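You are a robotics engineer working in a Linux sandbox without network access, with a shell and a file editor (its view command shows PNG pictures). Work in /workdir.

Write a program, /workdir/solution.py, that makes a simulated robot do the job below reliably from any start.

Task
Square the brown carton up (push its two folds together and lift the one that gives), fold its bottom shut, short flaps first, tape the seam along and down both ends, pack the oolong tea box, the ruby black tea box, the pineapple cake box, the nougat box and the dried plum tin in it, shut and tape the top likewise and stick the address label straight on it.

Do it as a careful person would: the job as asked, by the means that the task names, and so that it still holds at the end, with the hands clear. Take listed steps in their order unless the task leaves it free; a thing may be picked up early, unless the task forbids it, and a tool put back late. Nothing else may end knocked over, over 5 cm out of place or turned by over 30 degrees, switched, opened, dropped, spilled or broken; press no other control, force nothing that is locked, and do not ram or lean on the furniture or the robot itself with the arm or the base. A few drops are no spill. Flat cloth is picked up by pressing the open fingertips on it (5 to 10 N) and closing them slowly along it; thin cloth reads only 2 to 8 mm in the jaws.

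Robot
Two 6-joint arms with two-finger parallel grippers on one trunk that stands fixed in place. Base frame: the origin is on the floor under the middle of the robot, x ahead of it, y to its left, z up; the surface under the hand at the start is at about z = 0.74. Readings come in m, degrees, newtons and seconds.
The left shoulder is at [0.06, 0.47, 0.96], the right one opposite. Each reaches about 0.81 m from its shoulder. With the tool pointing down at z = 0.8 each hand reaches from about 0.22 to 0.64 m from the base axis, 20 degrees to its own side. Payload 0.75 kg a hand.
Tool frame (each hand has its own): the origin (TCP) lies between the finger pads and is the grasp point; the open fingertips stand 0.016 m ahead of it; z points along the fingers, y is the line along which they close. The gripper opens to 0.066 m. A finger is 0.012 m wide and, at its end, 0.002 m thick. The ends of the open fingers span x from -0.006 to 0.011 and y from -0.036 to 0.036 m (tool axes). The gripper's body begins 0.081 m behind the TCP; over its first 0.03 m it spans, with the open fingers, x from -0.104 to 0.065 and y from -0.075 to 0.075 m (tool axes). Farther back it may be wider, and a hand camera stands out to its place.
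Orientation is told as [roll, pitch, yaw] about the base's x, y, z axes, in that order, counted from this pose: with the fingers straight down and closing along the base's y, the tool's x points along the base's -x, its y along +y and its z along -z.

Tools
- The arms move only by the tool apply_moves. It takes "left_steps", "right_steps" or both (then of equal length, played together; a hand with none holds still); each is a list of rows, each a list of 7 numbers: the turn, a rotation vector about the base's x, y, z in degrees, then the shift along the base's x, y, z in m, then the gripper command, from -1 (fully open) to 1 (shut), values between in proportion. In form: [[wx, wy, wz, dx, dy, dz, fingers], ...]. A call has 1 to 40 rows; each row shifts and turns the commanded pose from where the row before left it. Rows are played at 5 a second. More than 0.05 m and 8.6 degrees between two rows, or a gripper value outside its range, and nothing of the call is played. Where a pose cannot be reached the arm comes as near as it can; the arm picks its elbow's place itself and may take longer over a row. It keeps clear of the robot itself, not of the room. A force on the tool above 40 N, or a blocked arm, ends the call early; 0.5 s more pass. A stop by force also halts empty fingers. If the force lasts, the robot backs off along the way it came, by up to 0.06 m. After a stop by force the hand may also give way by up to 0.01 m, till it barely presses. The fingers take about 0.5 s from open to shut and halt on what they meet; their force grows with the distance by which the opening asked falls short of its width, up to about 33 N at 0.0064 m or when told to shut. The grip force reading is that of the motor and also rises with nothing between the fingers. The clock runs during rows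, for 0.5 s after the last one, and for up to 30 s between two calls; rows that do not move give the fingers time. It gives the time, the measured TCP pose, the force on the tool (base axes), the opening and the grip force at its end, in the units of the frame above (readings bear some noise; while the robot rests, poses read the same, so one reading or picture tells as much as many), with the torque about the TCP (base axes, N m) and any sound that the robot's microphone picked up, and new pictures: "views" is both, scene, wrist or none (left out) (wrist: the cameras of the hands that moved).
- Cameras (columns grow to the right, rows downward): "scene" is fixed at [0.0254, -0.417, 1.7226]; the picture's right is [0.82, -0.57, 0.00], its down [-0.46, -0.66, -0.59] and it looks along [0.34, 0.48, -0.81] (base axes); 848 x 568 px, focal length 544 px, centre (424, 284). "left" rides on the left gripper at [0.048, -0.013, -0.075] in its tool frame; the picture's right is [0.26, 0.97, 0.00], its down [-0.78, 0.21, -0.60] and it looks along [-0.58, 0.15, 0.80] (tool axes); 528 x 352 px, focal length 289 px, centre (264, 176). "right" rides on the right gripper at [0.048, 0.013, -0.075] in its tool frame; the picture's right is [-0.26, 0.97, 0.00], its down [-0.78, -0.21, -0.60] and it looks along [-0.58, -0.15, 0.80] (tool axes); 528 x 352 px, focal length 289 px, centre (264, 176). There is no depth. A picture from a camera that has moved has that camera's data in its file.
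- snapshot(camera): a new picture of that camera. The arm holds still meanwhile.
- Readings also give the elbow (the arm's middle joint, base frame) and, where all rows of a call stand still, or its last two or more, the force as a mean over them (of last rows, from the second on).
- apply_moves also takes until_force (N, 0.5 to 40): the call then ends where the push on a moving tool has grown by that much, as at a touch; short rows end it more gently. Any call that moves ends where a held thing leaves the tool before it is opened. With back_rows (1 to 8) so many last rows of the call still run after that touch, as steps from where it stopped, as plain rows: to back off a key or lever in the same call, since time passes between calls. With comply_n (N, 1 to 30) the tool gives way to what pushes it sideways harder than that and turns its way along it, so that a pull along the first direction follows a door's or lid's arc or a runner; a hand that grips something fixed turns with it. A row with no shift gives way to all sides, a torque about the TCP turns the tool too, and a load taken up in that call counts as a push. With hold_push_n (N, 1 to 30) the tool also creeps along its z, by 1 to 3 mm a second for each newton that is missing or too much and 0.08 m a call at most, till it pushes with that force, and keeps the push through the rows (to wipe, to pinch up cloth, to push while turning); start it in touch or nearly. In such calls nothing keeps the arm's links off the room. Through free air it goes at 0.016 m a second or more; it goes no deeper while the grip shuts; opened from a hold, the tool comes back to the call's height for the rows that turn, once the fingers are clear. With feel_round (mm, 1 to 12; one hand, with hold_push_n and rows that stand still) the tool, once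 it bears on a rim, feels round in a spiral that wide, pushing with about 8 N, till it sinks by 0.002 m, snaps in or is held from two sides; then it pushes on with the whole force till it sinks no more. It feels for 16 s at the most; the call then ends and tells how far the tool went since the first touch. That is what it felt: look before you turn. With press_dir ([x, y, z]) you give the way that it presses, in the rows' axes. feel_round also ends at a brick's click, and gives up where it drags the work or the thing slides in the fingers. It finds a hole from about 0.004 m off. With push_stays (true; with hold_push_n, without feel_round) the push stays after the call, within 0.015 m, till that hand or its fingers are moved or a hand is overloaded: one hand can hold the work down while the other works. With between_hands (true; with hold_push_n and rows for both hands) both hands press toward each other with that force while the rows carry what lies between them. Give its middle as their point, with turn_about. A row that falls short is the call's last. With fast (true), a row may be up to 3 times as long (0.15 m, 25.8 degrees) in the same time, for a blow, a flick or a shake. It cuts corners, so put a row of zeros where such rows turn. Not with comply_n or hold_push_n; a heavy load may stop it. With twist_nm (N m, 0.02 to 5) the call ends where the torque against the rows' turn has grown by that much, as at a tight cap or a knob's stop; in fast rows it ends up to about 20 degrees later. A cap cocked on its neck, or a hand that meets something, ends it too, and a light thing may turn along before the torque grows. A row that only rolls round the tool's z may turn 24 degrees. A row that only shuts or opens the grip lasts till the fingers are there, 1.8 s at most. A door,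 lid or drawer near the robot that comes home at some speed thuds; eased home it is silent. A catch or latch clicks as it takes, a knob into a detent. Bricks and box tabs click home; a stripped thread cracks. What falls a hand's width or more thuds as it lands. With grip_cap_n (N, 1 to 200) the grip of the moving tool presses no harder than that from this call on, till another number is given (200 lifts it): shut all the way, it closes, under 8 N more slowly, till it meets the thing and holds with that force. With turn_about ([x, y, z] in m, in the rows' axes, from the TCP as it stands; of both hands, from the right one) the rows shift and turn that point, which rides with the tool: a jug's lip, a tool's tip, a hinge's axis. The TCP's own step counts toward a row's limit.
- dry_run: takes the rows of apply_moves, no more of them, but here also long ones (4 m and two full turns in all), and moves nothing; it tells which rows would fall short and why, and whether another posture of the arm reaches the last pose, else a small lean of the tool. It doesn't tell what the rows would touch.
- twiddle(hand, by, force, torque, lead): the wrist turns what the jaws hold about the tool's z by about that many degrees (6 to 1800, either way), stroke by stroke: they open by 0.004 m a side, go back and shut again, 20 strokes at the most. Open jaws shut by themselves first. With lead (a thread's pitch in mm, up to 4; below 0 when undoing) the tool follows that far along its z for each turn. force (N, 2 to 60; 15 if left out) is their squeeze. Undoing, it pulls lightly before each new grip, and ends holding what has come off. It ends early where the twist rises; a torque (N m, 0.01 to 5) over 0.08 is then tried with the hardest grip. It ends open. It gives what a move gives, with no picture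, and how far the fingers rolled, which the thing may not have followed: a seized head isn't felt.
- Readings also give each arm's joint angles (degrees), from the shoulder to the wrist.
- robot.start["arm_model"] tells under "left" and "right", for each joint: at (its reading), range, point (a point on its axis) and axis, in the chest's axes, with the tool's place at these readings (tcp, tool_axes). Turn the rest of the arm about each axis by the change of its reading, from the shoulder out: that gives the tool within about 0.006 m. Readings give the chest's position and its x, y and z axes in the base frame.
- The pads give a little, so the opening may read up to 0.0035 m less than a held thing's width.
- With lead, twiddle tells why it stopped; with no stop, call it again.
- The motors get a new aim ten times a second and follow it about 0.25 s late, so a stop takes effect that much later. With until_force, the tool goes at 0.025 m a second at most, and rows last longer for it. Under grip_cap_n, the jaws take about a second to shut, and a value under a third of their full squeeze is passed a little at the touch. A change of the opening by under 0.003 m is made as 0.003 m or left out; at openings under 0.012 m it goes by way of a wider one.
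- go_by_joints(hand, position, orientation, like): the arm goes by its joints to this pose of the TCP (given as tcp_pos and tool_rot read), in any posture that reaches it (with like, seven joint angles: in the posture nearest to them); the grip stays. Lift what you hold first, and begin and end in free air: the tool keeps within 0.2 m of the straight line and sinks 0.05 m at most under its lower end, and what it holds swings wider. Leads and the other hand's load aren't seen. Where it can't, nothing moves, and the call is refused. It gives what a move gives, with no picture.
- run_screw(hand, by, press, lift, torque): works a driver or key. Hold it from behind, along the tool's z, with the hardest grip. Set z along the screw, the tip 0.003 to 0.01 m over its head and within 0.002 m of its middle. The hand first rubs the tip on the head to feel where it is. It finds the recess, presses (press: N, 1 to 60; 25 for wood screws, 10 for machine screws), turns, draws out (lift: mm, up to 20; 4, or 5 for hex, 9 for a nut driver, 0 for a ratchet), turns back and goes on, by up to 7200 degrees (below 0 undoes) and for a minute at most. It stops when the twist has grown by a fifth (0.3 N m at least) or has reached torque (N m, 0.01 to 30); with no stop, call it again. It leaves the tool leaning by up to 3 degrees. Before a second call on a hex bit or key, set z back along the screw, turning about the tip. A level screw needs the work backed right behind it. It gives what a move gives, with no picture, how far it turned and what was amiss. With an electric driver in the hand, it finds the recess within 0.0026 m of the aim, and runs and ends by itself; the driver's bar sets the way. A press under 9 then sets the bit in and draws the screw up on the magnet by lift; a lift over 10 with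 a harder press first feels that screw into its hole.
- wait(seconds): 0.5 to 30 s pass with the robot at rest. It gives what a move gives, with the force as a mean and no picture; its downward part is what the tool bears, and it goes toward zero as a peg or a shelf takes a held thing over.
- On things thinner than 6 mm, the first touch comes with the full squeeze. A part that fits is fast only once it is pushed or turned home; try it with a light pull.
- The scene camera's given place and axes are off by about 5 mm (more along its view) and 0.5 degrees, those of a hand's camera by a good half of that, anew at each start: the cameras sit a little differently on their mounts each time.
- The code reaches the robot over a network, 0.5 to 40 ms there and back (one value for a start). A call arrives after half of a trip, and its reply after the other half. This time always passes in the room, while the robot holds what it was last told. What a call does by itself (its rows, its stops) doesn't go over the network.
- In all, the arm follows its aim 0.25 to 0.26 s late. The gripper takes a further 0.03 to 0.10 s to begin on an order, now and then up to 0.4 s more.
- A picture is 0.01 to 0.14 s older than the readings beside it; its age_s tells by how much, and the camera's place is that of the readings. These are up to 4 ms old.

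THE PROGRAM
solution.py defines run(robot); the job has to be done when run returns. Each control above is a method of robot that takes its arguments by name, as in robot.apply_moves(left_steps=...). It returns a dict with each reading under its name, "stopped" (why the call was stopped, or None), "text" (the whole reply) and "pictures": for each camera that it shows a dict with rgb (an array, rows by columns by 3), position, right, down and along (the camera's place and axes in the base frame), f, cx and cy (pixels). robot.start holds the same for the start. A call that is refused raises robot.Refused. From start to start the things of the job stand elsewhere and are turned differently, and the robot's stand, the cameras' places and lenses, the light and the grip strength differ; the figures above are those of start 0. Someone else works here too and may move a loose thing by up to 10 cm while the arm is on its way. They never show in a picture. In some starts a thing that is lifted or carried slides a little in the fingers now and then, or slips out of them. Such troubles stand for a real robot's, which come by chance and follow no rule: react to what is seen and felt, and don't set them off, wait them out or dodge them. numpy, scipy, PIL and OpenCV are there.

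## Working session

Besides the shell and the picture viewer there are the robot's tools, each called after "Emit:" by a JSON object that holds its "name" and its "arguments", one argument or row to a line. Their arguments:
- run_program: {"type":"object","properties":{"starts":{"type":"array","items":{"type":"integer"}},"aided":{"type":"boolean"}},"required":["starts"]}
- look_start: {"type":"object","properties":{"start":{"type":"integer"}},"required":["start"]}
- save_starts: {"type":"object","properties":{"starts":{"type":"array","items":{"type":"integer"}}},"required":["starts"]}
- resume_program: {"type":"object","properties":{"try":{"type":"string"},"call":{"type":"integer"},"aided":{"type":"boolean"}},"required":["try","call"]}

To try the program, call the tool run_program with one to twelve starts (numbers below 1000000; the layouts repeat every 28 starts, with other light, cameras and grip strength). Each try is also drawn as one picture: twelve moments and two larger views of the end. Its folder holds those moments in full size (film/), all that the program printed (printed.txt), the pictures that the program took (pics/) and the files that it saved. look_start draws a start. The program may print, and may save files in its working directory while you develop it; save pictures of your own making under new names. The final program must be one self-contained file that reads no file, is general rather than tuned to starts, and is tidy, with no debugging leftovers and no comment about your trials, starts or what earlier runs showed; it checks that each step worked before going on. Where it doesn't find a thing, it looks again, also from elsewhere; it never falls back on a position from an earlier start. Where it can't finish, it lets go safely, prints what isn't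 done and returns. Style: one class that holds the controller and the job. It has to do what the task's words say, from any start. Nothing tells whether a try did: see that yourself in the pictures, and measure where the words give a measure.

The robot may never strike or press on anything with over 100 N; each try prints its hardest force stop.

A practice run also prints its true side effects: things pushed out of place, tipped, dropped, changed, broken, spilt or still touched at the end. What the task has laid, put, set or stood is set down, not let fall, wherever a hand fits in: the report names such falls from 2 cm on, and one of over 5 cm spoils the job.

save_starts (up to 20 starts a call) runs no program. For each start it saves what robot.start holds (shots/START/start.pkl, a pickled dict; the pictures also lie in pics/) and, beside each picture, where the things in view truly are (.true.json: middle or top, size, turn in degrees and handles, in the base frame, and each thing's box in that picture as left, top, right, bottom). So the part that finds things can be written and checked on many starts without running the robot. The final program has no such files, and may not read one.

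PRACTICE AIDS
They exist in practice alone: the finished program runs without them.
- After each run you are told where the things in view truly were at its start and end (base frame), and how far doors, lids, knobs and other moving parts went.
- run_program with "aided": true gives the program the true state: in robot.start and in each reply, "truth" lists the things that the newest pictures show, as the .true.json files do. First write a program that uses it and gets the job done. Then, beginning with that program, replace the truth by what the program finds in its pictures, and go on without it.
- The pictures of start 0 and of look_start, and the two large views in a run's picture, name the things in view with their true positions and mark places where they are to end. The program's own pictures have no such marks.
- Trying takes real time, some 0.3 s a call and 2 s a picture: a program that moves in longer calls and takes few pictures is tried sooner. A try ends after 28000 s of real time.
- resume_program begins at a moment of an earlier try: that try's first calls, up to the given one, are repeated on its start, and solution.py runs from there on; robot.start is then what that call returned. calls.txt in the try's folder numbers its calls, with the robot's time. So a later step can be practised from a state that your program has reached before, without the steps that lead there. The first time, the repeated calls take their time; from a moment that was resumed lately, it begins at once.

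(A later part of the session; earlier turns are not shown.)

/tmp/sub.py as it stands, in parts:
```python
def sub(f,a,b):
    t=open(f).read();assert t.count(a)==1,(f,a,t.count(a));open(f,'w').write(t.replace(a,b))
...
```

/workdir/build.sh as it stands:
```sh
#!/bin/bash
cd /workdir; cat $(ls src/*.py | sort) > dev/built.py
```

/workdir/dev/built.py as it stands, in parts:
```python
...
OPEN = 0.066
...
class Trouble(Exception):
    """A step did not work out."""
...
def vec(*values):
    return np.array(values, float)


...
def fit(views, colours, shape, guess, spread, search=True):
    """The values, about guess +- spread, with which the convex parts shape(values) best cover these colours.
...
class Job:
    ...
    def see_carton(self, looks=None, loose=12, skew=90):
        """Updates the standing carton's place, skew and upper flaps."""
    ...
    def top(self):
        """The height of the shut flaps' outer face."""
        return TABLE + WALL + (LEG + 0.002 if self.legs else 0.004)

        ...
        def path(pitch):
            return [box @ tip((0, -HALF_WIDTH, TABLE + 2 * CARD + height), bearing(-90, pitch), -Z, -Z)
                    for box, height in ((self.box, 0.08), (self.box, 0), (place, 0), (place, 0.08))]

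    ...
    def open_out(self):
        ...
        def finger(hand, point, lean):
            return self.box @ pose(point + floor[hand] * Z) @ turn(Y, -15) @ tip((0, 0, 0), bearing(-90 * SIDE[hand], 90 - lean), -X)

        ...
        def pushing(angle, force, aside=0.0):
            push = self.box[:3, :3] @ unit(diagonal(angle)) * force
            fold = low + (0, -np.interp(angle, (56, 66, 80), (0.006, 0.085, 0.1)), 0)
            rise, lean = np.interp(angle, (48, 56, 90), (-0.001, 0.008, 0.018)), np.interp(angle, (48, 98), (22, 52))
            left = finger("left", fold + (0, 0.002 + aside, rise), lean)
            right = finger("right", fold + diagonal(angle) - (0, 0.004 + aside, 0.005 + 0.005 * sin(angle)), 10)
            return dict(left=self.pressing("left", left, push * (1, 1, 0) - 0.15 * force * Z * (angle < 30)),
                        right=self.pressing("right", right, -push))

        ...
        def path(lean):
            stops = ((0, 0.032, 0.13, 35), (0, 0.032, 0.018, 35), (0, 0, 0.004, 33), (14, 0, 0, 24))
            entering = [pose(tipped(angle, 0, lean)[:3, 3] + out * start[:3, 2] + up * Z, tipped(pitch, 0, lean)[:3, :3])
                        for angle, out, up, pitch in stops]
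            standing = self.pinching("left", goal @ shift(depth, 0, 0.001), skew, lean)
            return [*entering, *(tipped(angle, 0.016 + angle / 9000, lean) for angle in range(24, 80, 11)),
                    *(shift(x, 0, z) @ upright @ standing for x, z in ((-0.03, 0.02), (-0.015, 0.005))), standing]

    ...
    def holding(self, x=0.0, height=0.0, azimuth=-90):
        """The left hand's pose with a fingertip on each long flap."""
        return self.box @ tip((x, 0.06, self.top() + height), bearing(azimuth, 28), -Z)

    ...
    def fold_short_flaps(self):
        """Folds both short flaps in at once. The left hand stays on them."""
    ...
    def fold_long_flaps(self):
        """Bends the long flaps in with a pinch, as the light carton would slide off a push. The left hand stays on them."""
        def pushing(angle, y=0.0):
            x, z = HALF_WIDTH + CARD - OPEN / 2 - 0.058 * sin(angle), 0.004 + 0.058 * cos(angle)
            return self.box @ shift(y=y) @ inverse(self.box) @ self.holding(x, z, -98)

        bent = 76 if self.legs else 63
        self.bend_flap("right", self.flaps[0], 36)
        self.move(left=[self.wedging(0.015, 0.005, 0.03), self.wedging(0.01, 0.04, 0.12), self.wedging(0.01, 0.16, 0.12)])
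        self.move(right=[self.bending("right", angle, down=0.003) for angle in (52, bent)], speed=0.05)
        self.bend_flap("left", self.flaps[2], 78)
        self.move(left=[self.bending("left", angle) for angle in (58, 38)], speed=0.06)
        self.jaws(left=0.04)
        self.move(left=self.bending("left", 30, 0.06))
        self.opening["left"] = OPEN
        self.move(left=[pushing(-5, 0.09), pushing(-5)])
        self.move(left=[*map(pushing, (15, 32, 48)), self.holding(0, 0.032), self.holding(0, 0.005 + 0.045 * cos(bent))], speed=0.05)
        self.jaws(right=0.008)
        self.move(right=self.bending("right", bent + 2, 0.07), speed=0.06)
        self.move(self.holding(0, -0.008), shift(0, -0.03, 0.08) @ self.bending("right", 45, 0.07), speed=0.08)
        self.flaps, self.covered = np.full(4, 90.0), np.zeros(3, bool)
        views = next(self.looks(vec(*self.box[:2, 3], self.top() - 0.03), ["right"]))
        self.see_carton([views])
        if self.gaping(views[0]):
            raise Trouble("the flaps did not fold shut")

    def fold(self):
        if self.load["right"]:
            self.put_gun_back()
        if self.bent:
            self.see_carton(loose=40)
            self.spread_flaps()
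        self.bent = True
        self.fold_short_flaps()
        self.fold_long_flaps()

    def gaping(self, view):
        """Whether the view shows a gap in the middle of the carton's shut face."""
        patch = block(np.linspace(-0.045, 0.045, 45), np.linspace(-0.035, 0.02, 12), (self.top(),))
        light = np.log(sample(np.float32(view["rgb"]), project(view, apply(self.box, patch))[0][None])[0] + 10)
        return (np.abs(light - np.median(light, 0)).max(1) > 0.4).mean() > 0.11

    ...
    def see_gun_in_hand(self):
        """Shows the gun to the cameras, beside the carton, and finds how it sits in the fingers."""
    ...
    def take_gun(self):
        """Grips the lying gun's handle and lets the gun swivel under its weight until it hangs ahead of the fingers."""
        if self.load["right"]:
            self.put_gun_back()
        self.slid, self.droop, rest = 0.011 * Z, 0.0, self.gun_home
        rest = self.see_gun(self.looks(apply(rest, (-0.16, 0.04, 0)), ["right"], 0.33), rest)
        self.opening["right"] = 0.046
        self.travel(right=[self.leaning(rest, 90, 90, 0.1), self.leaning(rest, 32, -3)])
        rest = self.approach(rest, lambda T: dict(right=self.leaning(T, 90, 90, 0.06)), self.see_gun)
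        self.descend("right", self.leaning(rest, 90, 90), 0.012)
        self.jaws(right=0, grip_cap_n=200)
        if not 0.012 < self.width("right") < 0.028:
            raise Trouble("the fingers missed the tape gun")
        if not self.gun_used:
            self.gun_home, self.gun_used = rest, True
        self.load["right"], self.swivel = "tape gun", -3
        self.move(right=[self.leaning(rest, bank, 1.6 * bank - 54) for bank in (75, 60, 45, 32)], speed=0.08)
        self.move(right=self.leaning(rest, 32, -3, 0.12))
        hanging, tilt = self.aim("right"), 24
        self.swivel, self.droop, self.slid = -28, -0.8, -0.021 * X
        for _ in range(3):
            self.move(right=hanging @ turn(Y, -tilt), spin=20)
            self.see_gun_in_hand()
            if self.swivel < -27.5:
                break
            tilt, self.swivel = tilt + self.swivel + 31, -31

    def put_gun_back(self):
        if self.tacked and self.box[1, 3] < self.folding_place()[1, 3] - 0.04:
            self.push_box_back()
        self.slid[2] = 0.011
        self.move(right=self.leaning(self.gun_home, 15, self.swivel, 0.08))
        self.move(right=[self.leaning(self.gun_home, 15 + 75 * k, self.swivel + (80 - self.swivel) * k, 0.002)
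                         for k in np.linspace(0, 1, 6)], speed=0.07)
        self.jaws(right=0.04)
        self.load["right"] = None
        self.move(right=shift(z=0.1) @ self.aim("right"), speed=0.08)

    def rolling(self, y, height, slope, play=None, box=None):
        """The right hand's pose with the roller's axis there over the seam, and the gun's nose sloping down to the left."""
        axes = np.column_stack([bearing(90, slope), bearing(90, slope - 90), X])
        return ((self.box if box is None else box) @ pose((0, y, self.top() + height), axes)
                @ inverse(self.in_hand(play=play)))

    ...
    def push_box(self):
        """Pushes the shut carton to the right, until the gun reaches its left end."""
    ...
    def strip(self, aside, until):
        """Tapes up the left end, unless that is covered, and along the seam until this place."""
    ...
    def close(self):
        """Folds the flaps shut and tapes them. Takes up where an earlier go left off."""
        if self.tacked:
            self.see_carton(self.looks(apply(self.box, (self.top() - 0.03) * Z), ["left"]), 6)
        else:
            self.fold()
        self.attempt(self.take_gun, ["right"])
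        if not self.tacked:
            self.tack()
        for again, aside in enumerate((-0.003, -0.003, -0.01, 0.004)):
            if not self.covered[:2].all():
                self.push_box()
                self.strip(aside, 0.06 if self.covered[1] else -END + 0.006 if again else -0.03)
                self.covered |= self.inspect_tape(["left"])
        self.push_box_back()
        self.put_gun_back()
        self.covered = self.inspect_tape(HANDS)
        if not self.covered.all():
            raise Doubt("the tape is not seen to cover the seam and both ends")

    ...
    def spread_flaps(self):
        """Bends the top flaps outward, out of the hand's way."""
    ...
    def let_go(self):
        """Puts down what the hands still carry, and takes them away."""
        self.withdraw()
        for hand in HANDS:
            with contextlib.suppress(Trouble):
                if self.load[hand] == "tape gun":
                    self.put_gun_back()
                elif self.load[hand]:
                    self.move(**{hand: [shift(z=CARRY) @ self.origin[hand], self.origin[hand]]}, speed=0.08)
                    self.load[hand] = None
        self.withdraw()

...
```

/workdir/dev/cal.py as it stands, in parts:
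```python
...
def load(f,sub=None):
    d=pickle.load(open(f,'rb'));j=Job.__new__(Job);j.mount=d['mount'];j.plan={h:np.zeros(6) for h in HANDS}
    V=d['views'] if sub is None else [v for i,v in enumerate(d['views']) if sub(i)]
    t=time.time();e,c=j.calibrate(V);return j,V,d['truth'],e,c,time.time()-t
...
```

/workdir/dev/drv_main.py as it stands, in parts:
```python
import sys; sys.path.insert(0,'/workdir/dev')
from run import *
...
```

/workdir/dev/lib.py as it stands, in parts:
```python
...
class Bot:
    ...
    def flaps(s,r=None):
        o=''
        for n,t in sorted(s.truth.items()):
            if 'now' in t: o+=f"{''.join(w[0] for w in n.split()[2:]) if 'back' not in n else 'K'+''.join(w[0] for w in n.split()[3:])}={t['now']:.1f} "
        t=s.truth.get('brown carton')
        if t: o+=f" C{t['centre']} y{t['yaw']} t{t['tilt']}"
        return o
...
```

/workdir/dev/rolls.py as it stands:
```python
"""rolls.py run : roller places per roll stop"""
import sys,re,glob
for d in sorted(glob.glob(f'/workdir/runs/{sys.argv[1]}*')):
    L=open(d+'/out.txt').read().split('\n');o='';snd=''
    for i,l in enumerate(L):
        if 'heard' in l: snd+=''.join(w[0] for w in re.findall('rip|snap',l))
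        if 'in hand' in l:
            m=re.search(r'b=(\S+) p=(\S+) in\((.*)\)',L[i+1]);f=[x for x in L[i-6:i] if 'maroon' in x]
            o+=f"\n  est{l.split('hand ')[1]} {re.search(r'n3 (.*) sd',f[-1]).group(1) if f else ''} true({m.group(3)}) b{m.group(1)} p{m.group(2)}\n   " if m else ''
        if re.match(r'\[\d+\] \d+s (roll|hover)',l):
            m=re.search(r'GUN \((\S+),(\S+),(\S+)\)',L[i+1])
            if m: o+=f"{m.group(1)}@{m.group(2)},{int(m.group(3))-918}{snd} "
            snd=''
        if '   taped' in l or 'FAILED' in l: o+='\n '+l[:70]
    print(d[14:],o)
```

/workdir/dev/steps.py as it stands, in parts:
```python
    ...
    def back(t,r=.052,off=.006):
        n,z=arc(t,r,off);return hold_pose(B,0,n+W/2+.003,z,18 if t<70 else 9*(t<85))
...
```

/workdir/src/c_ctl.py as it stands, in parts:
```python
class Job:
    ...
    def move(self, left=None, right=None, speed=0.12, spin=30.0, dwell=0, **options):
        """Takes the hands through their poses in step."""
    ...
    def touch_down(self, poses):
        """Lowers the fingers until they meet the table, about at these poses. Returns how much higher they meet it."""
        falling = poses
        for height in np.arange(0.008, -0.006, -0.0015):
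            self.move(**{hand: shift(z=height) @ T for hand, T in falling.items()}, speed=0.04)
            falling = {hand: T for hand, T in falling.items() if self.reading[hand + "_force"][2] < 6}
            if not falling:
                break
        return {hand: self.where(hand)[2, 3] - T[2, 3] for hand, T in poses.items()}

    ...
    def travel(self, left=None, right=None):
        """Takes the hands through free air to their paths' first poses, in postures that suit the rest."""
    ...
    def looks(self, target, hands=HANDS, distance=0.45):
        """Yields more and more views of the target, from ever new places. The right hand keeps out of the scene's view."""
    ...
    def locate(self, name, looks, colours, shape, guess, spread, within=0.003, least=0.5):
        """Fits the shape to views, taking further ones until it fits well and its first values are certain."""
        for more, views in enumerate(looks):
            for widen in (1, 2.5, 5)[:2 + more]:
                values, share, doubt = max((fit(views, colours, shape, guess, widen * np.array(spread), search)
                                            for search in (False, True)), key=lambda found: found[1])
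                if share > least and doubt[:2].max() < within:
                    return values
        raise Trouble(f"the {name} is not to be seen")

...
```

```bash
cd /workdir; grep -n -A75 "fit39 maroon" runs/104_start135/out.txt | cut -c1-190; python dev/rolls.py 097 | cut -c1-420 | head -70
```

```text
236:   fit39 maroon n3 (-33,-6,-17,-1,-3) q0.53 sd(0,0,0,0,1)
237-       GUN (7,-211,967) phi=48 bank=3 skew=-0 | b=-33 p=-8.2 in(130,-64,202)
238-   fit40 maroon n3 (-28,-7,-16,-1,-5) q0.54 sd(0,0,0,0,0)
239-       GUN (7,-211,967) phi=48 bank=3 skew=-0 | b=-33 p=-8.2 in(130,-64,202)
240-   in hand (107,-59,210)
241-       GUN (7,-211,967) phi=48 bank=3 skew=-0 | b=-33 p=-8.2 in(130,-64,202)
242-[343] 404s strip l:(340,-41,941) e(0,-2,18) r(-1,-1,0) F(-2,4,12) w19 
243-       carton(311,-114,866,-92,90) GUN (5,-210,966) phi=48 bank=3 skew=0 | b=-32 p=-8.2 in(129,-64,203)
244-[345] 409s hover r:(421,-48,1163) e(32,-36,49) r(1,-8,-1) F(9,-18,13) w30 
245-       carton(307,-114,866,-92,90) ftf=2 GUN (-6,68,932) phi=84 bank=-10 skew=-26 | b=-52 p=-19.8 in(157,-106,137)
246-  [348] !! stopped in row 1 (right hand): the force on the tool passed its limit at 43 N (the readings are from after the stop); the commanded pose is now the measured one
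247-# trying again: stopped in row 1 (right hand): the force on the tool passed its limit at 43 N (the readings are from after the stop); the commanded pose is now the measured one
248-#   line [1688, 1402, 1359, 1288, 699, 686]
249-       GUN (-8,67,934) phi=83 bank=-11 skew=-23 | b=-52 p=-17.8 in(154,-98,138)
250-[350] 413s withdraw l:(307,-19,1047) e(0,-5,27) r(-4,0,2) F(0,0,-4) w20 
251-       GUN (24,136,935) phi=65 bank=-2 skew=-2 | b=-38 p=-1.4 in(141,-39,181)
252-  swing left (-73,9,99,58,35,-31)
253-[353] 416s withdraw r:(385,-13,1147) e(-35,35,-33) r(2,7,0) F(-5,-8,-9) w22 
254-       GUN (-38,173,928) phi=64 bank=-9 skew=-3 | b=-38 p=-1.5 in(142,-38,181)
255-  swing right (55,13,56,-18,68,64)
256-   fit41 card n2 (384,-111,-1,92,83,87,83,90) q0.69 sd(1,1,0,1,2,6,2,6)
257-       Ktf=-1 GUN (23,135,972) phi=65 bank=0 skew=-3 | b=-37 p=-1.5 in(143,-39,187)
258-   fit42 card n2 (384,-111,-1,92,83,87,83,90) q0.68 sd(1,1,0,1,2,6,2,6)
259-       GUN (23,135,972) phi=65 bank=0 skew=-3 | b=-37 p=-1.5 in(143,-39,187)
260-[360] 427s hover r:(364,-459,1030) e(-1,2,-1) r(-1,0,0) F(1,0,-2) w22 
261-[365] 432s tape_right_end l:(383,40,880) e(-3,0,1) r(0,0,0) F(1,0,2) w66 
262-[367] 434s tape_right_end l:(385,15,881) e(-1,0,1) r(0,0,0) F(-3,4,2) w66 
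263-       carton(307,-116,866,-93,90) 
264-[369] 436s roll r:(366,-446,1028) e(1,-2,-2) r(1,0,0) F(5,-4,-5) w22 
265-[371] 437s roll r:(363,-433,1028) e(1,-8,-4) r(-1,0,0) F(2,-12,-4) w23 
266-       carton(308,-112,867,-94,90) 
267-[373] 442s tape_right_end 
268-       carton(309,64,866,-94,90) 
269-[375] 443s roll r:(366,-254,1044) e(3,-2,-10) r(-1,0,0) F(1,-3,-9) w23 
270-       carton(306,65,873,-94,90) 
271-[377] 445s roll r:(366,-255,1025) e(3,-3,-6) r(-1,-1,0) F(0,-7,0) w23 
272-       carton(308,65,866,-94,90) 
273-[379] 447s roll r:(364,-255,1000) e(3,-3,-5) r(-1,-1,0) F(0,-6,0) w23 
274-[381] 451s roll r:(366,-162,1080) e(5,-7,-9) r(-2,0,0) F(-3,-10,-4) w23 
275-       ftf=0 
276-[383] 454s roll r:(370,-239,1052) e(3,0,-11) r(-1,2,0) F(5,3,-4) w23 
277-       carton(309,62,866,-93,90) 
278-[385] 457s tape_right_end 
279-[387] 459s put_gun_back r:(536,-170,1057) e(-1,-4,-14) r(0,2,-1) F(-6,-6,-7) w22 
280-  [389] !! stopped in row 20 (right hand): the force on the tool passed its limit at 49 N (the readings are from after the stop); the commanded pose is now the measured one
281-[389] 464s put_gun_back r:(404,-170,972) e(0,0,0) r(0,0,0) F(-3,-2,-1) w23 
282-# trying again: stopped in row 20 (right hand): the force on the tool passed its limit at 49 N (the readings are from after the stop); the commanded pose is now the measured one
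283-#   line [1688, 1236, 1265, 655, 686]
284-[392] 467s withdraw r:(407,-169,1118) e(3,1,-2) r(1,1,-2) F(-4,-4,-7) w22 
285-  swing right (47,-4,86,-15,65,38)
286-[395] 470s put_gun_back r:(535,-168,1062) e(-2,-1,-9) r(0,1,0) F(-6,-5,-6) w22 
287-  [397] !! stopped in row 21 (right hand): the force on the tool passed its limit at 54 N (the readings are from after the stop); the commanded pose is now the measured one
288-[397] 474s put_gun_back r:(407,-171,974) e(0,0,0) r(0,0,0) F(-3,-3,-1) w22 
289-# trying again: stopped in row 21 (right hand): the force on the tool passed its limit at 54 N (the readings are from after the stop); the commanded pose is now the measured one
290-#   line [1688, 1236, 1265, 655, 686]
291-[400] 478s withdraw r:(412,-167,1117) e(5,4,-3) r(0,0,0) F(-4,-4,-7) w22 
292-  swing right (47,-4,87,-16,63,37)
293-[403] 480s put_gun_back r:(536,-168,1064) e(-2,-1,-7) r(-1,1,0) F(-5,-4,-6) w22 
294-  [405] !! stopped in row 20 (right hand): the force on the tool passed its limit at 50 N (the readings are from after the stop); the commanded pose is now the measured one
295-[405] 485s put_gun_back r:(409,-172,974) e(0,0,0) r(0,0,0) F(-1,0,-1) w22 
296-# trying again: stopped in row 20 (right hand): the force on the tool passed its limit at 50 N (the readings are from after the stop); the commanded pose is now the measured one
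297-#   line [1688, 1236, 1265, 655, 686]
298-[408] 488s withdraw r:(411,-170,1117) e(2,2,-3) r(0,0,0) F(-2,-3,-8) w22 
299-  swing right (46,-4,87,-16,63,37)
300-[411] 491s put_gun_back r:(536,-170,1064) e(-1,-3,-7) r(-1,1,0) F(-5,-5,-6) w22 
301-  [413] !! stopped in row 20 (right hand): the force on the tool passed its limit at 53 N (the readings are from after the stop); the commanded pose is now the measured one
302-[413] 496s put_gun_back r:(409,-175,974) e(0,0,0) r(0,0,0) F(-2,-2,0) w22 
303-# trying again: stopped in row 20 (right hand): the force on the tool passed its limit at 53 N (the readings are from after the stop); the commanded pose is now the measured one
304-#   line [1688, 1396, 1688, 1236, 1265, 655, 686]
305-[416] 498s withdraw l:(386,271,1028) e(2,2,-11) r(0,1,0) F(1,1,-3) w66 
306-  swing left (-7,-6,114,-58,73,104)
307-[419] 501s withdraw r:(412,-171,1119) e(3,4,-1) r(0,0,0) F(-4,-4,-7) w22 
308-  swing right (46,-5,88,-15,62,36)
309-   fit43 card n2 (386,64,-3,92,82,85,82,90) q0.81 sd(0,1,0,0,3,2,2,6)
310-   fit44 card n2 (386,64,-3,92,82,85,82,90) q0.81 sd(0,1,0,0,3,2,2,6)
311-[426] 509s put_gun_back r:(534,-170,1065) e(-3,-3,-6) r(-1,1,0) F(-7,-4,-6) w22 
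097_start34 
  est(65,-33,236) (-16,0,-20,0,-3) q0.43 true(63,-34,238) b-16 p-0.6
   
  est(109,-32,218) (-28,0,-19,0,-5) q0.51 true(109,-36,220) b-28 p-0.8
   3@2,25 -1@5,12r -3@-18,12r -3@-66,11rr -8@-143,-15rr -9@-140,-7 0@-122,-12 2@-125,-26r 4@-120,0 5@-123,-24 6@-123,-50r -1@-128,-48s 10@-131,-30 
  est(101,-54,216) (-26,-6,-18,-2,-4) q0.40 true(104,-60,220) b-27 p-6.7
   -3@154,-41 -7@129,-43r -4@128,-15rr 4@127,-1 -1@122,5r 2@95,11 2@59,12r 0@25,12r 0@-11,11r 
    taped ####### ########################### #######-5@-136,-15s 7@-123,-30 6@-125,-41r 7@-124,-26 6@-124,-46 7@-124,-70 17@-134,-60 1@-138,-52s 
    taped ####### ########################### #######
 FAILED dried Trouble('the left hand cannot reach') line [1609, 1505, 1
097_start35 
  est(108,-33,217) (-27,0,-18,-1,-3) q0.61 true(107,-34,228) b-27 p-1.0
   
  est(123,-33,209) (-31,0,-18,-1,-4) q0.59 true(123,-35,219) b-31 p-1.3
   6@6,16 5@5,12r 3@-18,11r 3@-62,11rr 0@-149,-28rr 1@-142,-20 5@-125,-24 9@-124,-33r 7@-122,-9 8@-124,-32 7@-125,-54r 7@-128,-53s 8@-130,-36 
  est(110,-55,213) (-28,-6,-19,-2,-3) q0.46 true(117,-59,218) b-29 p-7.0
   -9@154,-43 -12@126,-50r -5@128,-20r -3@128,-8r -3@124,3r 3@100,12 1@61,11r -2@26,12r 0@-12,12r 
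    taped ####### ########################### #......-6@-141,-18s -2@-124,-41 1@-125,-46r 1@-124,-36 0@-123,-55 -3@-124,-79 6@-138,-63 -10@-134,-56 
    taped ####### ########################### #######
  est(101,-33,217) (-25,0,-16,-1,-2) q0.51 true(101,-34,226) b-25 p-0.9
   
  est(121,-33,208) (-31,0,-16,-1,-2) q0.49 true(120,-35,215) b-30 p-1.2
   2@0,-46s 7@13,-62r 4@-12,-63r 2@-57,-62rr 3@-157,-114rr 3@-151,-109 0@-129,-108 3@-126,-113r -7@-124,-96r -8@-124,-112 -8@-125,-137rsr -12@-131,-128rs -18@-133,-116 
  est(114,-56,205) (-30,-6,-14,-2,-2) q0.48 true(113,-60,214) b-29 p-7.2
   10@156,-122 6@128,-121r 15@127,-92srsrr 16@124,-81 18@120,-70 22@98,-62 16@59,-62 13@22,-62s 13@-14,-63 
    taped ...#### ################........... .......
  est(109,-35,216) (-27,-1,-18,-1,-3) q0.52 true(108,-36,227) b-26 p-1.1
   5@154,-121rs 5@127,-121r 11@127,-91srsrr 12@128,-80 12@120,-70r 15@97,-61 10@35,-62rr 10@-27,-63rr 7@-88,-62rr 
    taped ####### ########################### .......0@-144,-104s 5@-126,-114 8@-125,-118r 4@-126,-108r 6@-125,-123r 8@-126,-146sr -3@-141,-142r -3@-136,-126 
    taped ####### ########################### #######
097_start38 
  est(56,-31,238) (-13,0,-20,0,-1) q0.39 true(55,-34,235) b-14 p-0.3
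   
  est(126,-31,207) (-32,0,-18,0,-2) q0.55 true(128,-35,203) b-33 p-0.8
   -10@-3,30 -3@1,11r -6@-26,11r -6@-64,12r -10@-143,-22rr -10@-139,-15 -10@-124,-16 3@-123,-29r 2@-121,-6 2@-124,-31 5@-124,-52r 3@-128,-48s 9@-142,-36 
  est(113,-54,215) (-28,-6,-22,-2,-1) q0.41 true(121,-57,206) b-32 p-6.3
   -14@152,-32 -16@126,-36 -8@127,-7r -2@122,7 -5@110,12r -6@92,11 -2@54,12rr -2@17,11r -2@-18,11r 
    taped ####### ########################### .......-2@-148,-21s -5@-124,-17 2@-124,-33r 0@-122,-12 2@-124,-33 5@-124,-57r 1@-131,-58s 7@-147,-48 
    taped ####### ########################### #######
  est(54,-31,237) (-13,0,-18,0,-1) q0.45 true(52,-33,235) b-13 p-0.2
   
  est(143,-31,194) (-37,0,-17,0,-3) q0.56 true(145,-34,189) b-39 p-0.3
   -14@-8,-42 -6@6,-62r -7@-19,-62r -5@-63,-61rr -9@-152,-106rr -9@-146,-100 -10@-129,-99 -5@-125,-106r -14@-125,-91r -14@-124,-108r -16@-124,-132rsr -20@-125,-133 -18@-146,-118 
  est(133,-54,199) (-35,-6,-19,-2,-3) q0.44 true(135,-59,193) b-36 p-6.7
   1@149,-113s 2@126,-113r 10@125,-82rr 17@120,-67 18@110,-64 19@87,-62 15@50,-62 15@15,-62s 16@-23,-62 
    taped ####### .################.......... .......
  est(120,-32,212) (-30,0,-19,0,-3) q0.51 true(120,-35,213) b-31 p-0.6
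   -9@102,-37 -3@107,-62r -3@82,-63r 2@19,-63rr 5@-43,-62rr 7@-102,-62rr 
    taped ####### .########################## .......2@-157,-100s 2@-125,-90 3@-126,-104r 2@-125,-89r 8@-126,-105r 5@-125,-129rsr -5@-125,-133 5@-144,-114 
    taped ####### ########################### #######
097_start39 
  est(129,-33,206) (-33,0,-19,-1,-3) q0.56 true(131,-33,212) b-33 p-0.6
   6@-1,17 1@0,12r -1@-21,11r -2@-62,12rr 1@-154,-35rr 0@-145,-27 8@-123,-29 9@-124,-38r 6@-122,-17r 7@-124,-40 8@-123,-62 9@-131,-53 7@-128,-34s 
  est(118,-55,208) (-26,-6,-19,-2,-2) q0.38 true(119,-59,213) b-30 p-7.0
   4@153,-39 -3@127,-45r 3@128,-14rr 9@126,1 1@120,8r 5@93,12 -1@61,13r -2@22,12r 0@-16,11r 
    taped ####### ########################### .......-2@-137,-7s 8@-123,-38 9@-125,-46r 9@-123,-31 10@-124,-49 8@-124,-74 16@-132,-54s 8@-136,-45 
    taped ####### ########################### #######
  est(115,-34,215) (-29,0,-18,-1,-2) q0.50 true(122,-34,213) b-31 p-0.9
   -11@-5,-46 -3@3,-62r -4@-22,-63r 0@-65,-63r -1@-164,-116rr -5@-156,-112 -7@-134,-109 -4@-125,-109r -16@-124,-94 -16@-123,-111 -18@-124,-137r -19@-130,-127s -15@-140,-112 
  est(104,-56,220) (-26,-6,-24,-2,-3) q0.37 true(113,-57,214) b-28 p-6.6
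   -9@153,-112 -2@127,-117r 1@129,-85rr 9@124,-72 6@119,-65r 9@94,-62 4@58,-61r 2@20,-62r 3@-16,-61r 
    taped ####### ########################### .......4@-151,-101s 0@-126,-104 7@-126,-118r 1@-125,-103r 9@-126,-121r 8@-126,-145sr -2@-143,-142r -3@-142,-124 
    taped ####### ########################### #######
097_start41 
  est(120,-32,211) (-31,0,-18,1,-5) q0.55 true(125,-35,217) b-31 p-0.9
   6@-2,16 8@13,12r 6@-11,12r 11@-59,11rr 5@-152,-29rr 4@-150,-27 5@-125,-28 8@-123,-31r 8@-121,-8 9@-125,-34 9@-124,-56r 3@-131,-53s 2@-129,-38 
  est(112,-54,211) (-29,-5,-18,-1,-3) q0.44 true(117,-55,215) b-30 p-5.6
   -8@154,-48 -7@126,-53 -1@127,-22r 0@127,-10 -4@129,-5r 7@108,12r 3@67,11r 3@33,12r 7@-7,11r 
    taped ####### ########################### #######2@-143,-19s 1@-125,-35 3@-125,-39r 2@-122,-32r 1@-122,-53 4@-122,-76 7@-143,-70 -7@-133,-59 
    taped ####### ########################### #######
```

```bash
cd /workdir; cat dev/sub.py; cat > /tmp/p1.py <<'EOF'
import sys; sys.path.insert(0,'/workdir/dev')
from sub import *
sub('src/c_ctl.py','for height in np.arange(0.008, -0.006, -0.0015):','for height in (*np.arange(0.008, -0.006, -0.0015), *np.arange(-0.0075, -0.015, -0.002)):')
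sub('src/c_ctl.py','''                values, share, doubt = max((fit(views, colours, shape, guess, widen * np.array(spread), search)
                                            for search in (False, True)), key=lambda found: found[1])
''','''                near, far = (fit(views, colours, shape, guess, widen * np.array(spread), search) for search in (False, True))
                values, share, doubt = far if far[1] > near[1] + 0.05 or near[1] <= least else near
''')
sub('src/d_square.py','''left = finger("left", fold + (0, 0.002 + aside, rise), lean)''','''left = finger("left", fold + (0, 0.002 + aside, rise), 5 if aside else lean)''')
sub('src/e_fold.py','''        if self.load["right"]:
            self.put_gun_back()
        self.slid, self.droop, rest''','''        self.free_right_hand()
        self.slid, self.droop, rest''')
sub('src/e_fold.py','''        if self.load["right"]:
            self.put_gun_back()
        if self.bent:
            self.see_carton(loose=40)
            self.spread_flaps()
        self.bent = True
        self.fold_short_flaps()
        self.fold_long_flaps()
''','''        """Folds the flaps shut, or presses them down again where they have only sprung back. The left hand stays on them."""
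        if self.bent:
            self.see_carton(loose=40)
        self.free_right_hand()
        if self.bent and self.flaps.min() > 38:
            self.opening["left"] = OPEN
            self.travel(left=[self.holding(0, 0.09), self.holding(0, -0.008)])
            self.move(left=self.holding(0, -0.008), speed=0.05)
        else:
            self.bent = True
            self.fold_short_flaps()
            self.fold_long_flaps()
        self.flaps, self.covered = np.full(4, 90.0), np.zeros(3, bool)
        views = next(self.looks(vec(*self.box[:2, 3], self.top() - 0.03), ["right"]))
        self.see_carton([views])
        if self.gaping(views[0]):
            raise Trouble("the flaps did not fold shut")
''')
sub('src/e_fold.py','''        self.flaps, self.covered = np.full(4, 90.0), np.zeros(3, bool)
        views = next(self.looks(vec(*self.box[:2, 3], self.top() - 0.03), ["right"]))
        self.see_carton([views])
        if self.gaping(views[0]):
            raise Trouble("the flaps did not fold shut")

    def fold(self):''','''
    def fold(self):''')
sub('src/e_fold.py','''    def put_gun_back(self):
        if self.tacked''','''    def put_gun_back(self):
        """Sets the gun's nose on the table, rather too far out than too near, and draws the gun down flat."""
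        if self.tacked''')
sub('src/e_fold.py','''        self.slid[2] = 0.011
''','''        self.slid[2], self.swivel = 0.011, self.swivel - 3
''')
sub('src/e_fold.py','''    def rolling(self, y''','''    def free_right_hand(self):
        """Puts the gun back if a trouble has left it in the hand, where it may have shifted."""
        if self.load["right"]:
            with contextlib.suppress(Trouble):
                self.see_gun_in_hand()
        if self.load["right"]:
            self.put_gun_back()

    def rolling(self, y''')
sub('src/e_fold.py','''        self.see_gun_in_hand()
        self.opening["left"], self.aside = 0.02''','''        self.see_gun_in_hand()
        self.push_box()
        self.opening["left"], self.aside = 0.02''')
sub('src/e_fold.py','''                self.push_box()
                self.strip(''','''                self.strip(''')
sub('src/g_work.py','''                if self.load[hand] == "tape gun":
                    self.put_gun_back()''','''                if self.load[hand] == "tape gun":
                    self.free_right_hand()''')
EOF
python /tmp/p1.py && ./build.sh && grep -n -B3 -A3 "def free_right" dev/built.py | head -20; cp dev/drv_main.py solution.py; cat dev/simall.sh
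```

```text
def sub(f,a,b):
    t=open(f).read();assert t.count(a)==1,(f,a,t.count(a));open(f,'w').write(t.replace(a,b))
def between(f,a,z,b):
    t=open(f).read();assert t.count(a)==1,(f,a,t.count(a));i=t.index(a);j=t.index(z,i+1) if z else len(t);open(f,'w').write(t[:i]+b+t[j:])
1272-        self.load["right"] = None
1273-        self.move(right=shift(z=0.1) @ self.aim("right"), speed=0.08)
1274-
1275:    def free_right_hand(self):
1276-        """Puts the gun back if a trouble has left it in the hand, where it may have shifted."""
1277-        if self.load["right"]:
1278-            with contextlib.suppress(Trouble):
#!/bin/bash
cd /workdir; ./build.sh; L=($@); n=$((${#L[@]}/2))
python3 dev/sim.py ${L[@]:0:$n} > /tmp/a.txt & python3 dev/sim.py ${L[@]:$n} > /tmp/b.txt; wait
cat /tmp/a.txt /tmp/b.txt | sed -E 's/open_out:[0-9]+lgoods\([3-7],rail\) //g; s/dict_values//; s/[a-z_]+:[0-9]+[lr](gun|goods|feeder)\([4-8],cam\) //g' | cut -c1-700
```

```bash
cd /workdir; time dev/simall.sh 2 6 13 16 23 24 9 4 | cut -c1-400
```

```text
2 (470,155) ([28, 40]) 0 914s 409 calls (66,31,124,-163,48,82) quarter_turn:1447rgun(-3,cam) quarter_turn:1448rgun(-3,cam) [] 7 swings 
6 (470,5) ([44, 40]) 0 908s 409 calls (61,29,129,11,-50,-95) go_over:1507l(2,(-19,50,48,-3,109,173)) pick:1518l(2,(-19,55,52,-3,100,173)) pick:1520l(2,(-19,46,71,-3,90,173)) pick:1522l(1,(-19,46,72,-3,88,174)) pick:1523l(1,(-20,47,78,-3,82,174)) pick:1527l(1,(-20,44,78,-3,85,174)) [] 8 swings 
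13 (420,155) ([33, 40]) -32 920s 409 calls (47,35,118,-48,-55,-60) stand_up:1064lP(6,(297,69,849)) quarter_turn:1447rgun(-7,cam) quarter_turn:1448rgun(-7,cam) [] 8 swings 
16 (420,205) ([33, 40]) 0 920s 413 calls (65,33,119,-162,45,81) see_lying_carton:896r(4,(49,36,35,6,101,-49)) stand_up:1064lP(6,(297,119,849)) quarter_turn:1447rgun(-7,cam) quarter_turn:1448rgun(-7,cam) quarter_turn:1444rgun(6,stalk) push_box_back:1358rGF(-11,(354,-236,805)) tape_right_end:1318rGF(-10,(354,-232,806)) [] 7 swings 
23 (420,205) ([33, 40]) 16 917s 412 calls (72,36,112,-131,49,60) see_lying_carton:896r(4,(49,36,35,6,101,-49)) open_out:996rgun(4,finger) open_out:997rgun(0,finger) open_out:1002rgun(0,finger) stand_up:1064lP(6,(297,119,849)) quarter_turn:1447rgun(-7,cam) quarter_turn:1448rgun(-7,cam) quarter_turn:1444rgun(0,finger) quarter_turn:1446rgun(1,finger) fold_long_flaps:1172rgun(7,rail) fold_long_flaps:1
24 (420,155) ([33, 40]) 24 914s 408 calls (74,37,112,-120,54,54) stand_up:1064lP(6,(297,69,849)) quarter_turn:1447rgun(-7,cam) quarter_turn:1448rgun(-7,cam) push_box_back:1358rGF(18,(354,-236,805)) take_label:1627rP(0,(293,-371,826)) take_label:1629rP(5,(299,-378,821)) take_label:1633rP(5,(299,-378,826)) stick_label:1661rP(3,(302,-31,871)) [] 6 swings 
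9 (520,155) ([52, 40]) 0 918s 410 calls (61,32,120,12,-45,-96) see_lying_carton:896r(3,(39,36,34,6,102,-49)) inspect_tape:1397l(4,(-60,26,35,0,103,15)) [] 10 swings 
4 (470,5) ([44, 40]) -24 909s 409 calls (47,31,127,-36,-55,-69) [] 8 swings 
real	0m28.745s
user	0m56.233s
sys	0m0.383s
```

Emit:
{"name": "run_program", "arguments": {
  "starts": [114,125],
  "aided": true
}}

```text
start 114: the program ran to its end; ended at 695 s after 512 calls; force stops 0; side effects: parcel cake is still touched; picture: runs/105_start114/film.png
truly, at the start (base frame, m): brown carton middle [0.47, 0.155, 0.742], turned -90.0 degrees; oolong tea box middle [0.55, 0.479, 0.766], turned -91.0 degrees; brown carton inside top [0.425, 0.155, 0.818], turned -90.0 degrees; ruby black tea box middle [0.548, 0.385, 0.766], turned -91.0 degrees; pineapple cake box middle [0.437, 0.481, 0.764], turned -91.0 degrees; nougat box middle [0.435, 0.387, 0.764], turned -91.0 degrees; dried plum tin middle [0.339, 0.435, 0.766], turned -91.0 degrees; address label middle [0.437, -0.394, 0.815], turned -74.0 degrees; brown carton back bottom flap middle [0.381, 0.005, 0.751], turned to 0.0 degrees (shut 90.0, open 0.0); brown carton front bottom flap middle [0.381, 0.155, 0.742], turned to 0.0 degrees (shut 90.0, open 0.0); brown carton back wall middle [0.47, 0.005, 0.751], turned to 178.0 degrees (shut 90.0, open 0.0); brown carton left bottom flap middle [0.385, 0.19, 0.748], turned to 0.0 degrees (shut 90.0, open 0.0); brown carton left wall middle [0.47, 0.19, 0.748], turned to 2.0 degrees (shut 90.0, open 0.0); brown carton back top flap middle [0.559, 0.005, 0.751], turned to 0.0 degrees (shut 90.0, open 0.0); red tape gun middle [0.466, -0.219, 0.769], turned 4.0 degrees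; brown carton front top flap middle [0.559, 0.155, 0.742], turned to 0.0 degrees (shut 90.0, open 0.0)
truly, at the end (base frame, m): brown carton middle [0.444, 0.032, 0.792], turned -90.0 degrees; oolong tea box middle [0.403, -0.018, 0.766], turned -178.0 degrees; brown carton inside top [0.368, 0.032, 0.748], turned -90.0 degrees; ruby black tea box middle [0.403, 0.087, 0.766], turned 0.0 degrees; pineapple cake box middle [0.449, 0.476, 0.772], turned -91.0 degrees; nougat box middle [0.435, 0.387, 0.764], turned -91.0 degrees; dried plum tin middle [0.339, 0.435, 0.766], turned -91.0 degrees; address label middle [0.437, -0.394, 0.815], turned -74.0 degrees; white parts board middle [0.451, 0.434, 0.743], turned -91.0 degrees; brown carton right top flap middle [0.367, -0.107, 0.863], turned to -52.0 degrees (shut 90.0, open 0.0); brown carton left top flap middle [0.368, 0.177, 0.863], turned to -52.2 degrees (shut 90.0, open 0.0); brown carton left wall middle [0.367, 0.147, 0.792], turned to 92.4 degrees (shut 90.0, open 0.0); brown carton back top flap middle [0.26, 0.038, 0.865], turned to -54.7 degrees (shut 90.0, open 0.0); brown carton right wall middle [0.368, -0.077, 0.792], turned to 92.4 degrees (shut 90.0, open 0.0); brown carton front top flap middle [0.474, 0.033, 0.867], turned to -51.7 degrees (shut 90.0, open 0.0); brown carton left bottom flap middle [0.365, 0.109, 0.746], turned to 89.8 degrees (shut 90.0, open 0.0)
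truly, parts that move: brown carton back bottom flap turns from 90 (shut) to 0 (open) degrees: 0 at the start, -8.2 to 90.3 on the way, 90.1 at the end; brown carton front bottom flap turns from 90 (shut) to 0 (open) degrees: 0 at the start, -1.4 to 90.3 on the way, 90.1 at the end; brown carton back wall turns from 90 (shut) to 0 (open) degrees: 178 at the start, 45 to 178 on the way, 87.6 at the end; brown carton left bottom flap turns from 90 (shut) to 0 (open) degrees: 0 at the start, -5.5 to 134 on the way, 89.8 at the end; brown carton left wall turns from 90 (shut) to 0 (open) degrees: 2 at the start, 2 to 135 on the way, 92.4 at the end; brown carton back top flap turns from 90 (shut) to 0 (open) degrees: 0 at the start, -102.7 to 2.4 on the way, -54.7 at the end; brown carton front top flap turns from 90 (shut) to 0 (open) degrees: 0 at the start, -97.1 to 1.3 on the way, -51.7 at the end; brown carton right bottom flap turns from 90 (shut) to 0 (open) degrees: -0 at the start, -2 to 133.7 on the way, 89.8 at the end

start 125: the program ran to its end; ended at 2042 s after 1694 calls; force stops 0; side effects: parcel label is still touched; picture: runs/105_start125/film.png
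truly, at the start (base frame, m): brown carton middle [0.42, 0.155, 0.742], turned -90.0 degrees; oolong tea box middle [0.52, 0.432, 0.766], turned -98.0 degrees; brown carton inside top [0.375, 0.155, 0.818], turned -90.0 degrees; ruby black tea box middle [0.507, 0.339, 0.766], turned -98.0 degrees; pineapple cake box middle [0.408, 0.447, 0.764], turned -98.0 degrees; nougat box middle [0.395, 0.354, 0.764], turned -98.0 degrees; dried plum tin middle [0.305, 0.413, 0.766], turned -98.0 degrees; address label middle [0.434, -0.383, 0.815], turned -99.0 degrees; label feeder middle [0.459, -0.387, 0.777], turned -99.0 degrees; white parts board middle [0.416, 0.398, 0.743], turned -98.0 degrees; red tape gun middle [0.42, -0.21, 0.769], turned 10.0 degrees; brown carton left bottom flap middle [0.335, 0.19, 0.748], turned to 0.0 degrees (shut 90.0, open 0.0); brown carton left wall middle [0.42, 0.19, 0.748], turned to 2.0 degrees (shut 90.0, open 0.0)
truly, at the end (base frame, m): brown carton middle [0.431, 0.044, 0.792], turned -88.0 degrees; address label middle [0.434, -0.383, 0.817], turned -99.0 degrees; label feeder middle [0.459, -0.387, 0.777], turned -99.0 degrees; red tape gun middle [0.409, -0.202, 0.769], turned 15.0 degrees; brown carton right wall middle [0.357, -0.068, 0.792], turned to 91.5 degrees (shut 90.0, open 0.0); brown carton right top flap middle [0.357, -0.03, 0.839], turned to 90.0 degrees (shut 90.0, open 0.0); brown carton front top flap middle [0.393, 0.043, 0.843], turned to 89.4 degrees (shut 90.0, open 0.0); brown carton back top flap middle [0.315, 0.045, 0.843], turned to 90.3 degrees (shut 90.0, open 0.0); brown carton back wall middle [0.277, 0.044, 0.792], turned to 88.5 degrees (shut 90.0, open 0.0); brown carton left top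 flap middle [0.351, 0.118, 0.839], turned to 89.9 degrees (shut 90.0, open 0.0)
truly, parts that move: brown carton left bottom flap turns from 90 (shut) to 0 (open) degrees: 0 at the start, -3.4 to 133.9 on the way, 89.7 at the end; brown carton left wall turns from 90 (shut) to 0 (open) degrees: 2 at the start, 2 to 135 on the way, 91.5 at the end; brown carton front bottom flap turns from 90 (shut) to 0 (open) degrees: 0 at the start, -5.3 to 90.3 on the way, 90 at the end; brown carton left top flap turns from 90 (shut) to 0 (open) degrees: 0 at the start, -104.2 to 133.3 on the way, 89.9 at the end; brown carton right bottom flap turns from 90 (shut) to 0 (open) degrees: -0 at the start, -4.6 to 133.7 on the way, 89.7 at the end; brown carton back bottom flap turns from 90 (shut) to 0 (open) degrees: 0 at the start, -7 to 90.3 on the way, 90 at the end; brown carton right wall turns from 90 (shut) to 0 (open) degrees: 2 at the start, 2 to 135 on the way, 91.5 at the end; brown carton front top flap turns from 90 (shut) to 0 (open) degrees: 0 at the start, -104.1 to 90.3 on the way, 89.4 at the end
```

```bash
cd /workdir; for s in 114 125; do echo "== $s"; grep -E "FAILED|^#|   taped" runs/105_start$s/out.txt | cut -c1-200; done; python dev/rolls.py 105 | cut -c1-420 | head -50; tail -12 runs/105_start114/out.txt | cut -c1-200; tail -8 runs/105_start125/out.txt | cut -c1-200
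```

```text
== 114
   taped ####### ########################### .......
   taped ####### ########################### #######
# trying again: the fingers came down on something
#   line [1700, 1576, 1522, 706]
# trying again: the fingers came down on something
#   line [1700, 1576, 1522, 706]
# trying again: the fingers came down on something
#   line [1700, 1576, 1522, 706]
FAILED pineapple Trouble('the fingers came down on something') line [1700, 1576, 1522, 706]
== 125
   taped ####### ########################### .......
   taped ####### ########################### #######
# trying again: the fingers came down on something
#   line [1700, 1576, 1522, 706]
   taped ....... ##########################. .......
   taped ###...# ########################### .......
   taped ###...# ########################### .......
   taped ###...# ########################### .......
   taped ###...# ########################### #######
# trying again: the tape is not seen to cover the seam and both ends
#   line [1700, 1420]
   taped ###.... ########################### .......
   taped ###.... ########################### .......
   taped ###.... ########################### .......
   taped ###...# ########################### .......
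   taped ###...# ########################### #######
# trying again: the tape is not seen to cover the seam and both ends
#   line [1700, 1420]
   taped ###...# ########################### ##.....
   taped ###.... ########################### .......
   taped ###...# ########################### .......
   taped ###...# ########################### .......
   taped ###...# ########################### #######
# trying again: the tape is not seen to cover the seam and both ends
#   line [1700, 1420]
   taped ###.... ########################### .......
   taped ###...# ########################### #......
   taped ####... ########################### .......
   taped ###...# ########################### .......
   taped ###...# ########################### #######
FAILED closed2 Doubt('the tape is not seen to cover the seam and both ends') line [1700, 1420]
#   line [1700, 1420]
#   line [1700, 1420]
# trying again: the fingers caught the label's feeder
#   line [1700, 1678, 1631]
# trying again: the fingers caught the label's feeder
#   line [1700, 1678, 1631]
# trying again: the fingers caught the label's feeder
#   line [1700, 1678, 1631]
FAILED labelled Trouble("the fingers caught the label's feeder") line [1700, 1678, 1631]
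105_start114 
  est(98,-33,225) (-24,0,-20,1,-3) q0.47 true(106,-36,214) b-24 p-1.1
   
  est(111,-31,217) (-28,0,-19,1,-3) q0.48 true(117,-36,207) b-28 p-1.1
   -6@-9,30 -5@-2,12r -9@-27,11rr -6@-70,11rr -11@-159,-31rr -11@-152,-24 -10@-135,-24 -8@-127,-32r -15@-125,-10 -14@-127,-33 -15@-127,-59r -15@-132,-52s -18@-145,-40 
  est(106,-55,214) (-26,-6,-19,-2,-1) q0.47 true(115,-59,206) b-27 p-6.6
   -6@160,-41 -8@127,-37r -6@128,-3r -2@120,6 -2@110,12r -4@90,12r -5@52,12r 0@21,13r 0@-16,12r 
    taped ####### ########################### .......-9@-141,-30s -4@-124,-23 0@-124,-34r 1@-122,-18 1@-125,-41 1@-123,-64r 0@-133,-59 -5@-139,-46 
    taped ####### ########################### #######
 FAILED pineapple Trouble('the fingers came down on something') line [1
105_start125 
  est(133,-36,202) (-36,0,-17,2,-10) q0.55 true(139,-37,208) b-36 p-1.2
   1@1,17 6@22,12r 3@-5,12r 3@-56,11r -1@-157,-47rrr 0@-149,-41 0@-127,-39 4@-124,-45r 4@-123,-26 2@-123,-49 3@-123,-72 9@-133,-56 0@-133,-48s 
  est(131,-60,198) (-36,-6,-18,1,-10) q0.63 true(134,-63,205) b-36 p-7.4
   1@159,-49 -2@127,-54 1@128,-22r 5@129,-10 0@127,-6r 2@108,13r 4@69,13r 1@29,12r 2@-9,11r 
    taped ####### ########################### .......-18@-151,-37s -1@-125,-38 -1@-123,-44r -2@-124,-38 -2@-123,-56 -1@-123,-81 1@-130,-77 -3@-134,-60 
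    taped ####### ########################### #######
  est(143,-36,193) (-39,0,-16,2,-10) q0.56 true(148,-38,199) b-39 p-1.3
   2@1,-57s 10@19,-62r 6@-8,-62r 5@-56,-63rr 5@-156,-117rrr 4@-147,-109 5@-129,-108 1@-122,-114r -16@-124,-103r -14@-124,-120 -13@-123,-143 -19@-127,-139s -18@-148,-129 
  est(156,-71,176) (-42,-9,-19,0,-2) q0.44 true(147,-74,189) b-41 p-10.9
   20@163,-117 15@127,-125 23@127,-95 24@127,-83 22@128,-78 19@108,-62 12@69,-62r 12@31,-62r 13@-8,-63r 
    taped ....... ##########################. .......
  est(150,-40,195) (-39,-1,-22,2,-6) q0.58 true(162,-39,194) b-41 p-1.4
   -3@160,-126s -4@128,-126 9@128,-94 10@126,-83 6@128,-77r 4@107,-62r 0@98,-62 -1@94,-62 1@86,-63r 
    taped ###...# ########################### .......
  est(144,-40,204) (-36,-1,-26,2,-6) q0.55 true(153,-39,205) b-38 p-1.4
   -10@158,-127s -10@128,-126 2@129,-94 2@127,-83 0@127,-79r -1@108,-62r -3@100,-62 -3@95,-62 -1@87,-62r 
    taped ###...# ########################### .......
  est(134,-41,214) (-33,-2,-29,2,-6) q0.57 true(144,-40,216) b-35 p-1.6
   2@158,-126s 4@128,-126 13@128,-93 14@126,-82 13@128,-78r 20@103,-61 15@95,-62 12@89,-62r 11@83,-62 
    taped ###...# ########################### .......-3@-147,-108s 0@-125,-109 5@-125,-118r 2@-126,-108r 7@-125,-126r 8@-126,-151r -5@-131,-149 -6@-136,-126s 
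    taped ###...# ########################### #######
  est(132,-37,206) (-36,0,-16,2,-10) q0.58 true(139,-37,207) b-36 p-1.1
   
  est(135,-36,200) (-36,0,-16,2,-10) q0.65 true(140,-38,206) b-36 p-1.6
   0@152,-136 0@127,-121 6@127,-89 9@125,-79 9@120,-70rr 9@100,-61 7@93,-62 6@87,-61r 8@81,-61 
    taped ###.... ########################### .......
  est(125,-39,209) (-33,-1,-20,2,-10) q0.54 true(134,-39,211) b-35 p-1.7
   -5@157,-122s -5@126,-126 1@126,-95 4@128,-82 2@124,-73rr 3@103,-62 1@94,-62 0@88,-62r 2@81,-62 
    taped ###.... ########################### .......
  est(122,-39,214) (-32,-1,-23,2,-10) q0.58 true(128,-39,218) b-33 p-1.7
   -4@157,-127s -8@127,-126 -2@127,-94 -2@127,-83 -3@126,-72rr -2@103,-62 -3@96,-62 -2@91,-61r 0@81,-62 
    taped ###.... ########################### .......
  est(114,-40,222) (-30,-1,-26,2,-10) q0.50 true(123,-40,224) b-31 p-1.9
   3@138,-130s 2@128,-128 9@125,-96 9@124,-86 8@126,-81r 9@113,-62r 10@101,-62 10@96,-61 10@88,-62r 
    taped ###...# ########################### .......-4@-146,-114s 1@-126,-113 8@-126,-125r 5@-127,-112srsr 11@-127,-130rsr 7@-125,-156r 5@-143,-147r -3@-135,-127s 
    taped ###...# ########################### #######
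  est(132,-37,204) (-36,0,-15,2,-10) q0.57 true(141,-39,204) b-36 p-1.5
   
  est(135,-36,198) (-36,0,-15,2,-10) q0.62 true(142,-39,203) b-36 p-1.7
     -> (443,486,766) 88 guess (464,416,764)
[501] 688s approach l:(440,433,829) e(-1,0,1) r(0,0,0) F(1,0,3) w66 
   fit71 yellow n2 (68,52,34) (-20,-2,1,-5) c0.76 q0.59
     -> (445,466,760) 90 guess (443,486,766)
[504] 690s approach l:(442,432,859) e(0,-1,0) r(0,0,0) F(-1,0,-2) w66 
[505] 691s approach l:(445,412,825) e(1,-1,2) r(0,0,0) F(-4,1,0) w66 
   fit72 yellow n2 (68,52,34) (1,3,1,3) c0.65 q0.61
     -> (442,467,763) 91 guess (445,466,760)
[509] 693s pick l:(441,455,811) e(-2,0,-1) r(0,0,0) F(5,-1,-1) w66 
[511] 695s descend l:(449,461,794) e(7,-3,10) r(0,-2,0) F(2,-3,16) w66 
FAILED pineapple Trouble('the fingers came down on something') line [1700, 1576, 1522, 706]
       cake(449,476,772,-91,15) 
   fit211 white n2 (435,-388,-8,822) q0.65 sd(1,1,1,2)
  swing right (60,10,146,90,-72,-107)
[1685] 2036s approach r:(353,-344,835) e(0,3,1) r(0,0,1) F(-2,-2,3) w30 
   fit212 white n3 (436,-387,-9,819) q0.80 sd(1,0,1,0)
   fit213 white n3 (436,-387,-9,819) q0.80 sd(1,0,1,0)
[1691] 2039s take_label r:(382,-358,821) e(0,-1,-1) r(0,0,0) F(-2,-2,4) w30 
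FAILED labelled Trouble("the fingers caught the label's feeder") line [1700, 1678, 1631]
       label(434,-383,817,-99,0) 
```

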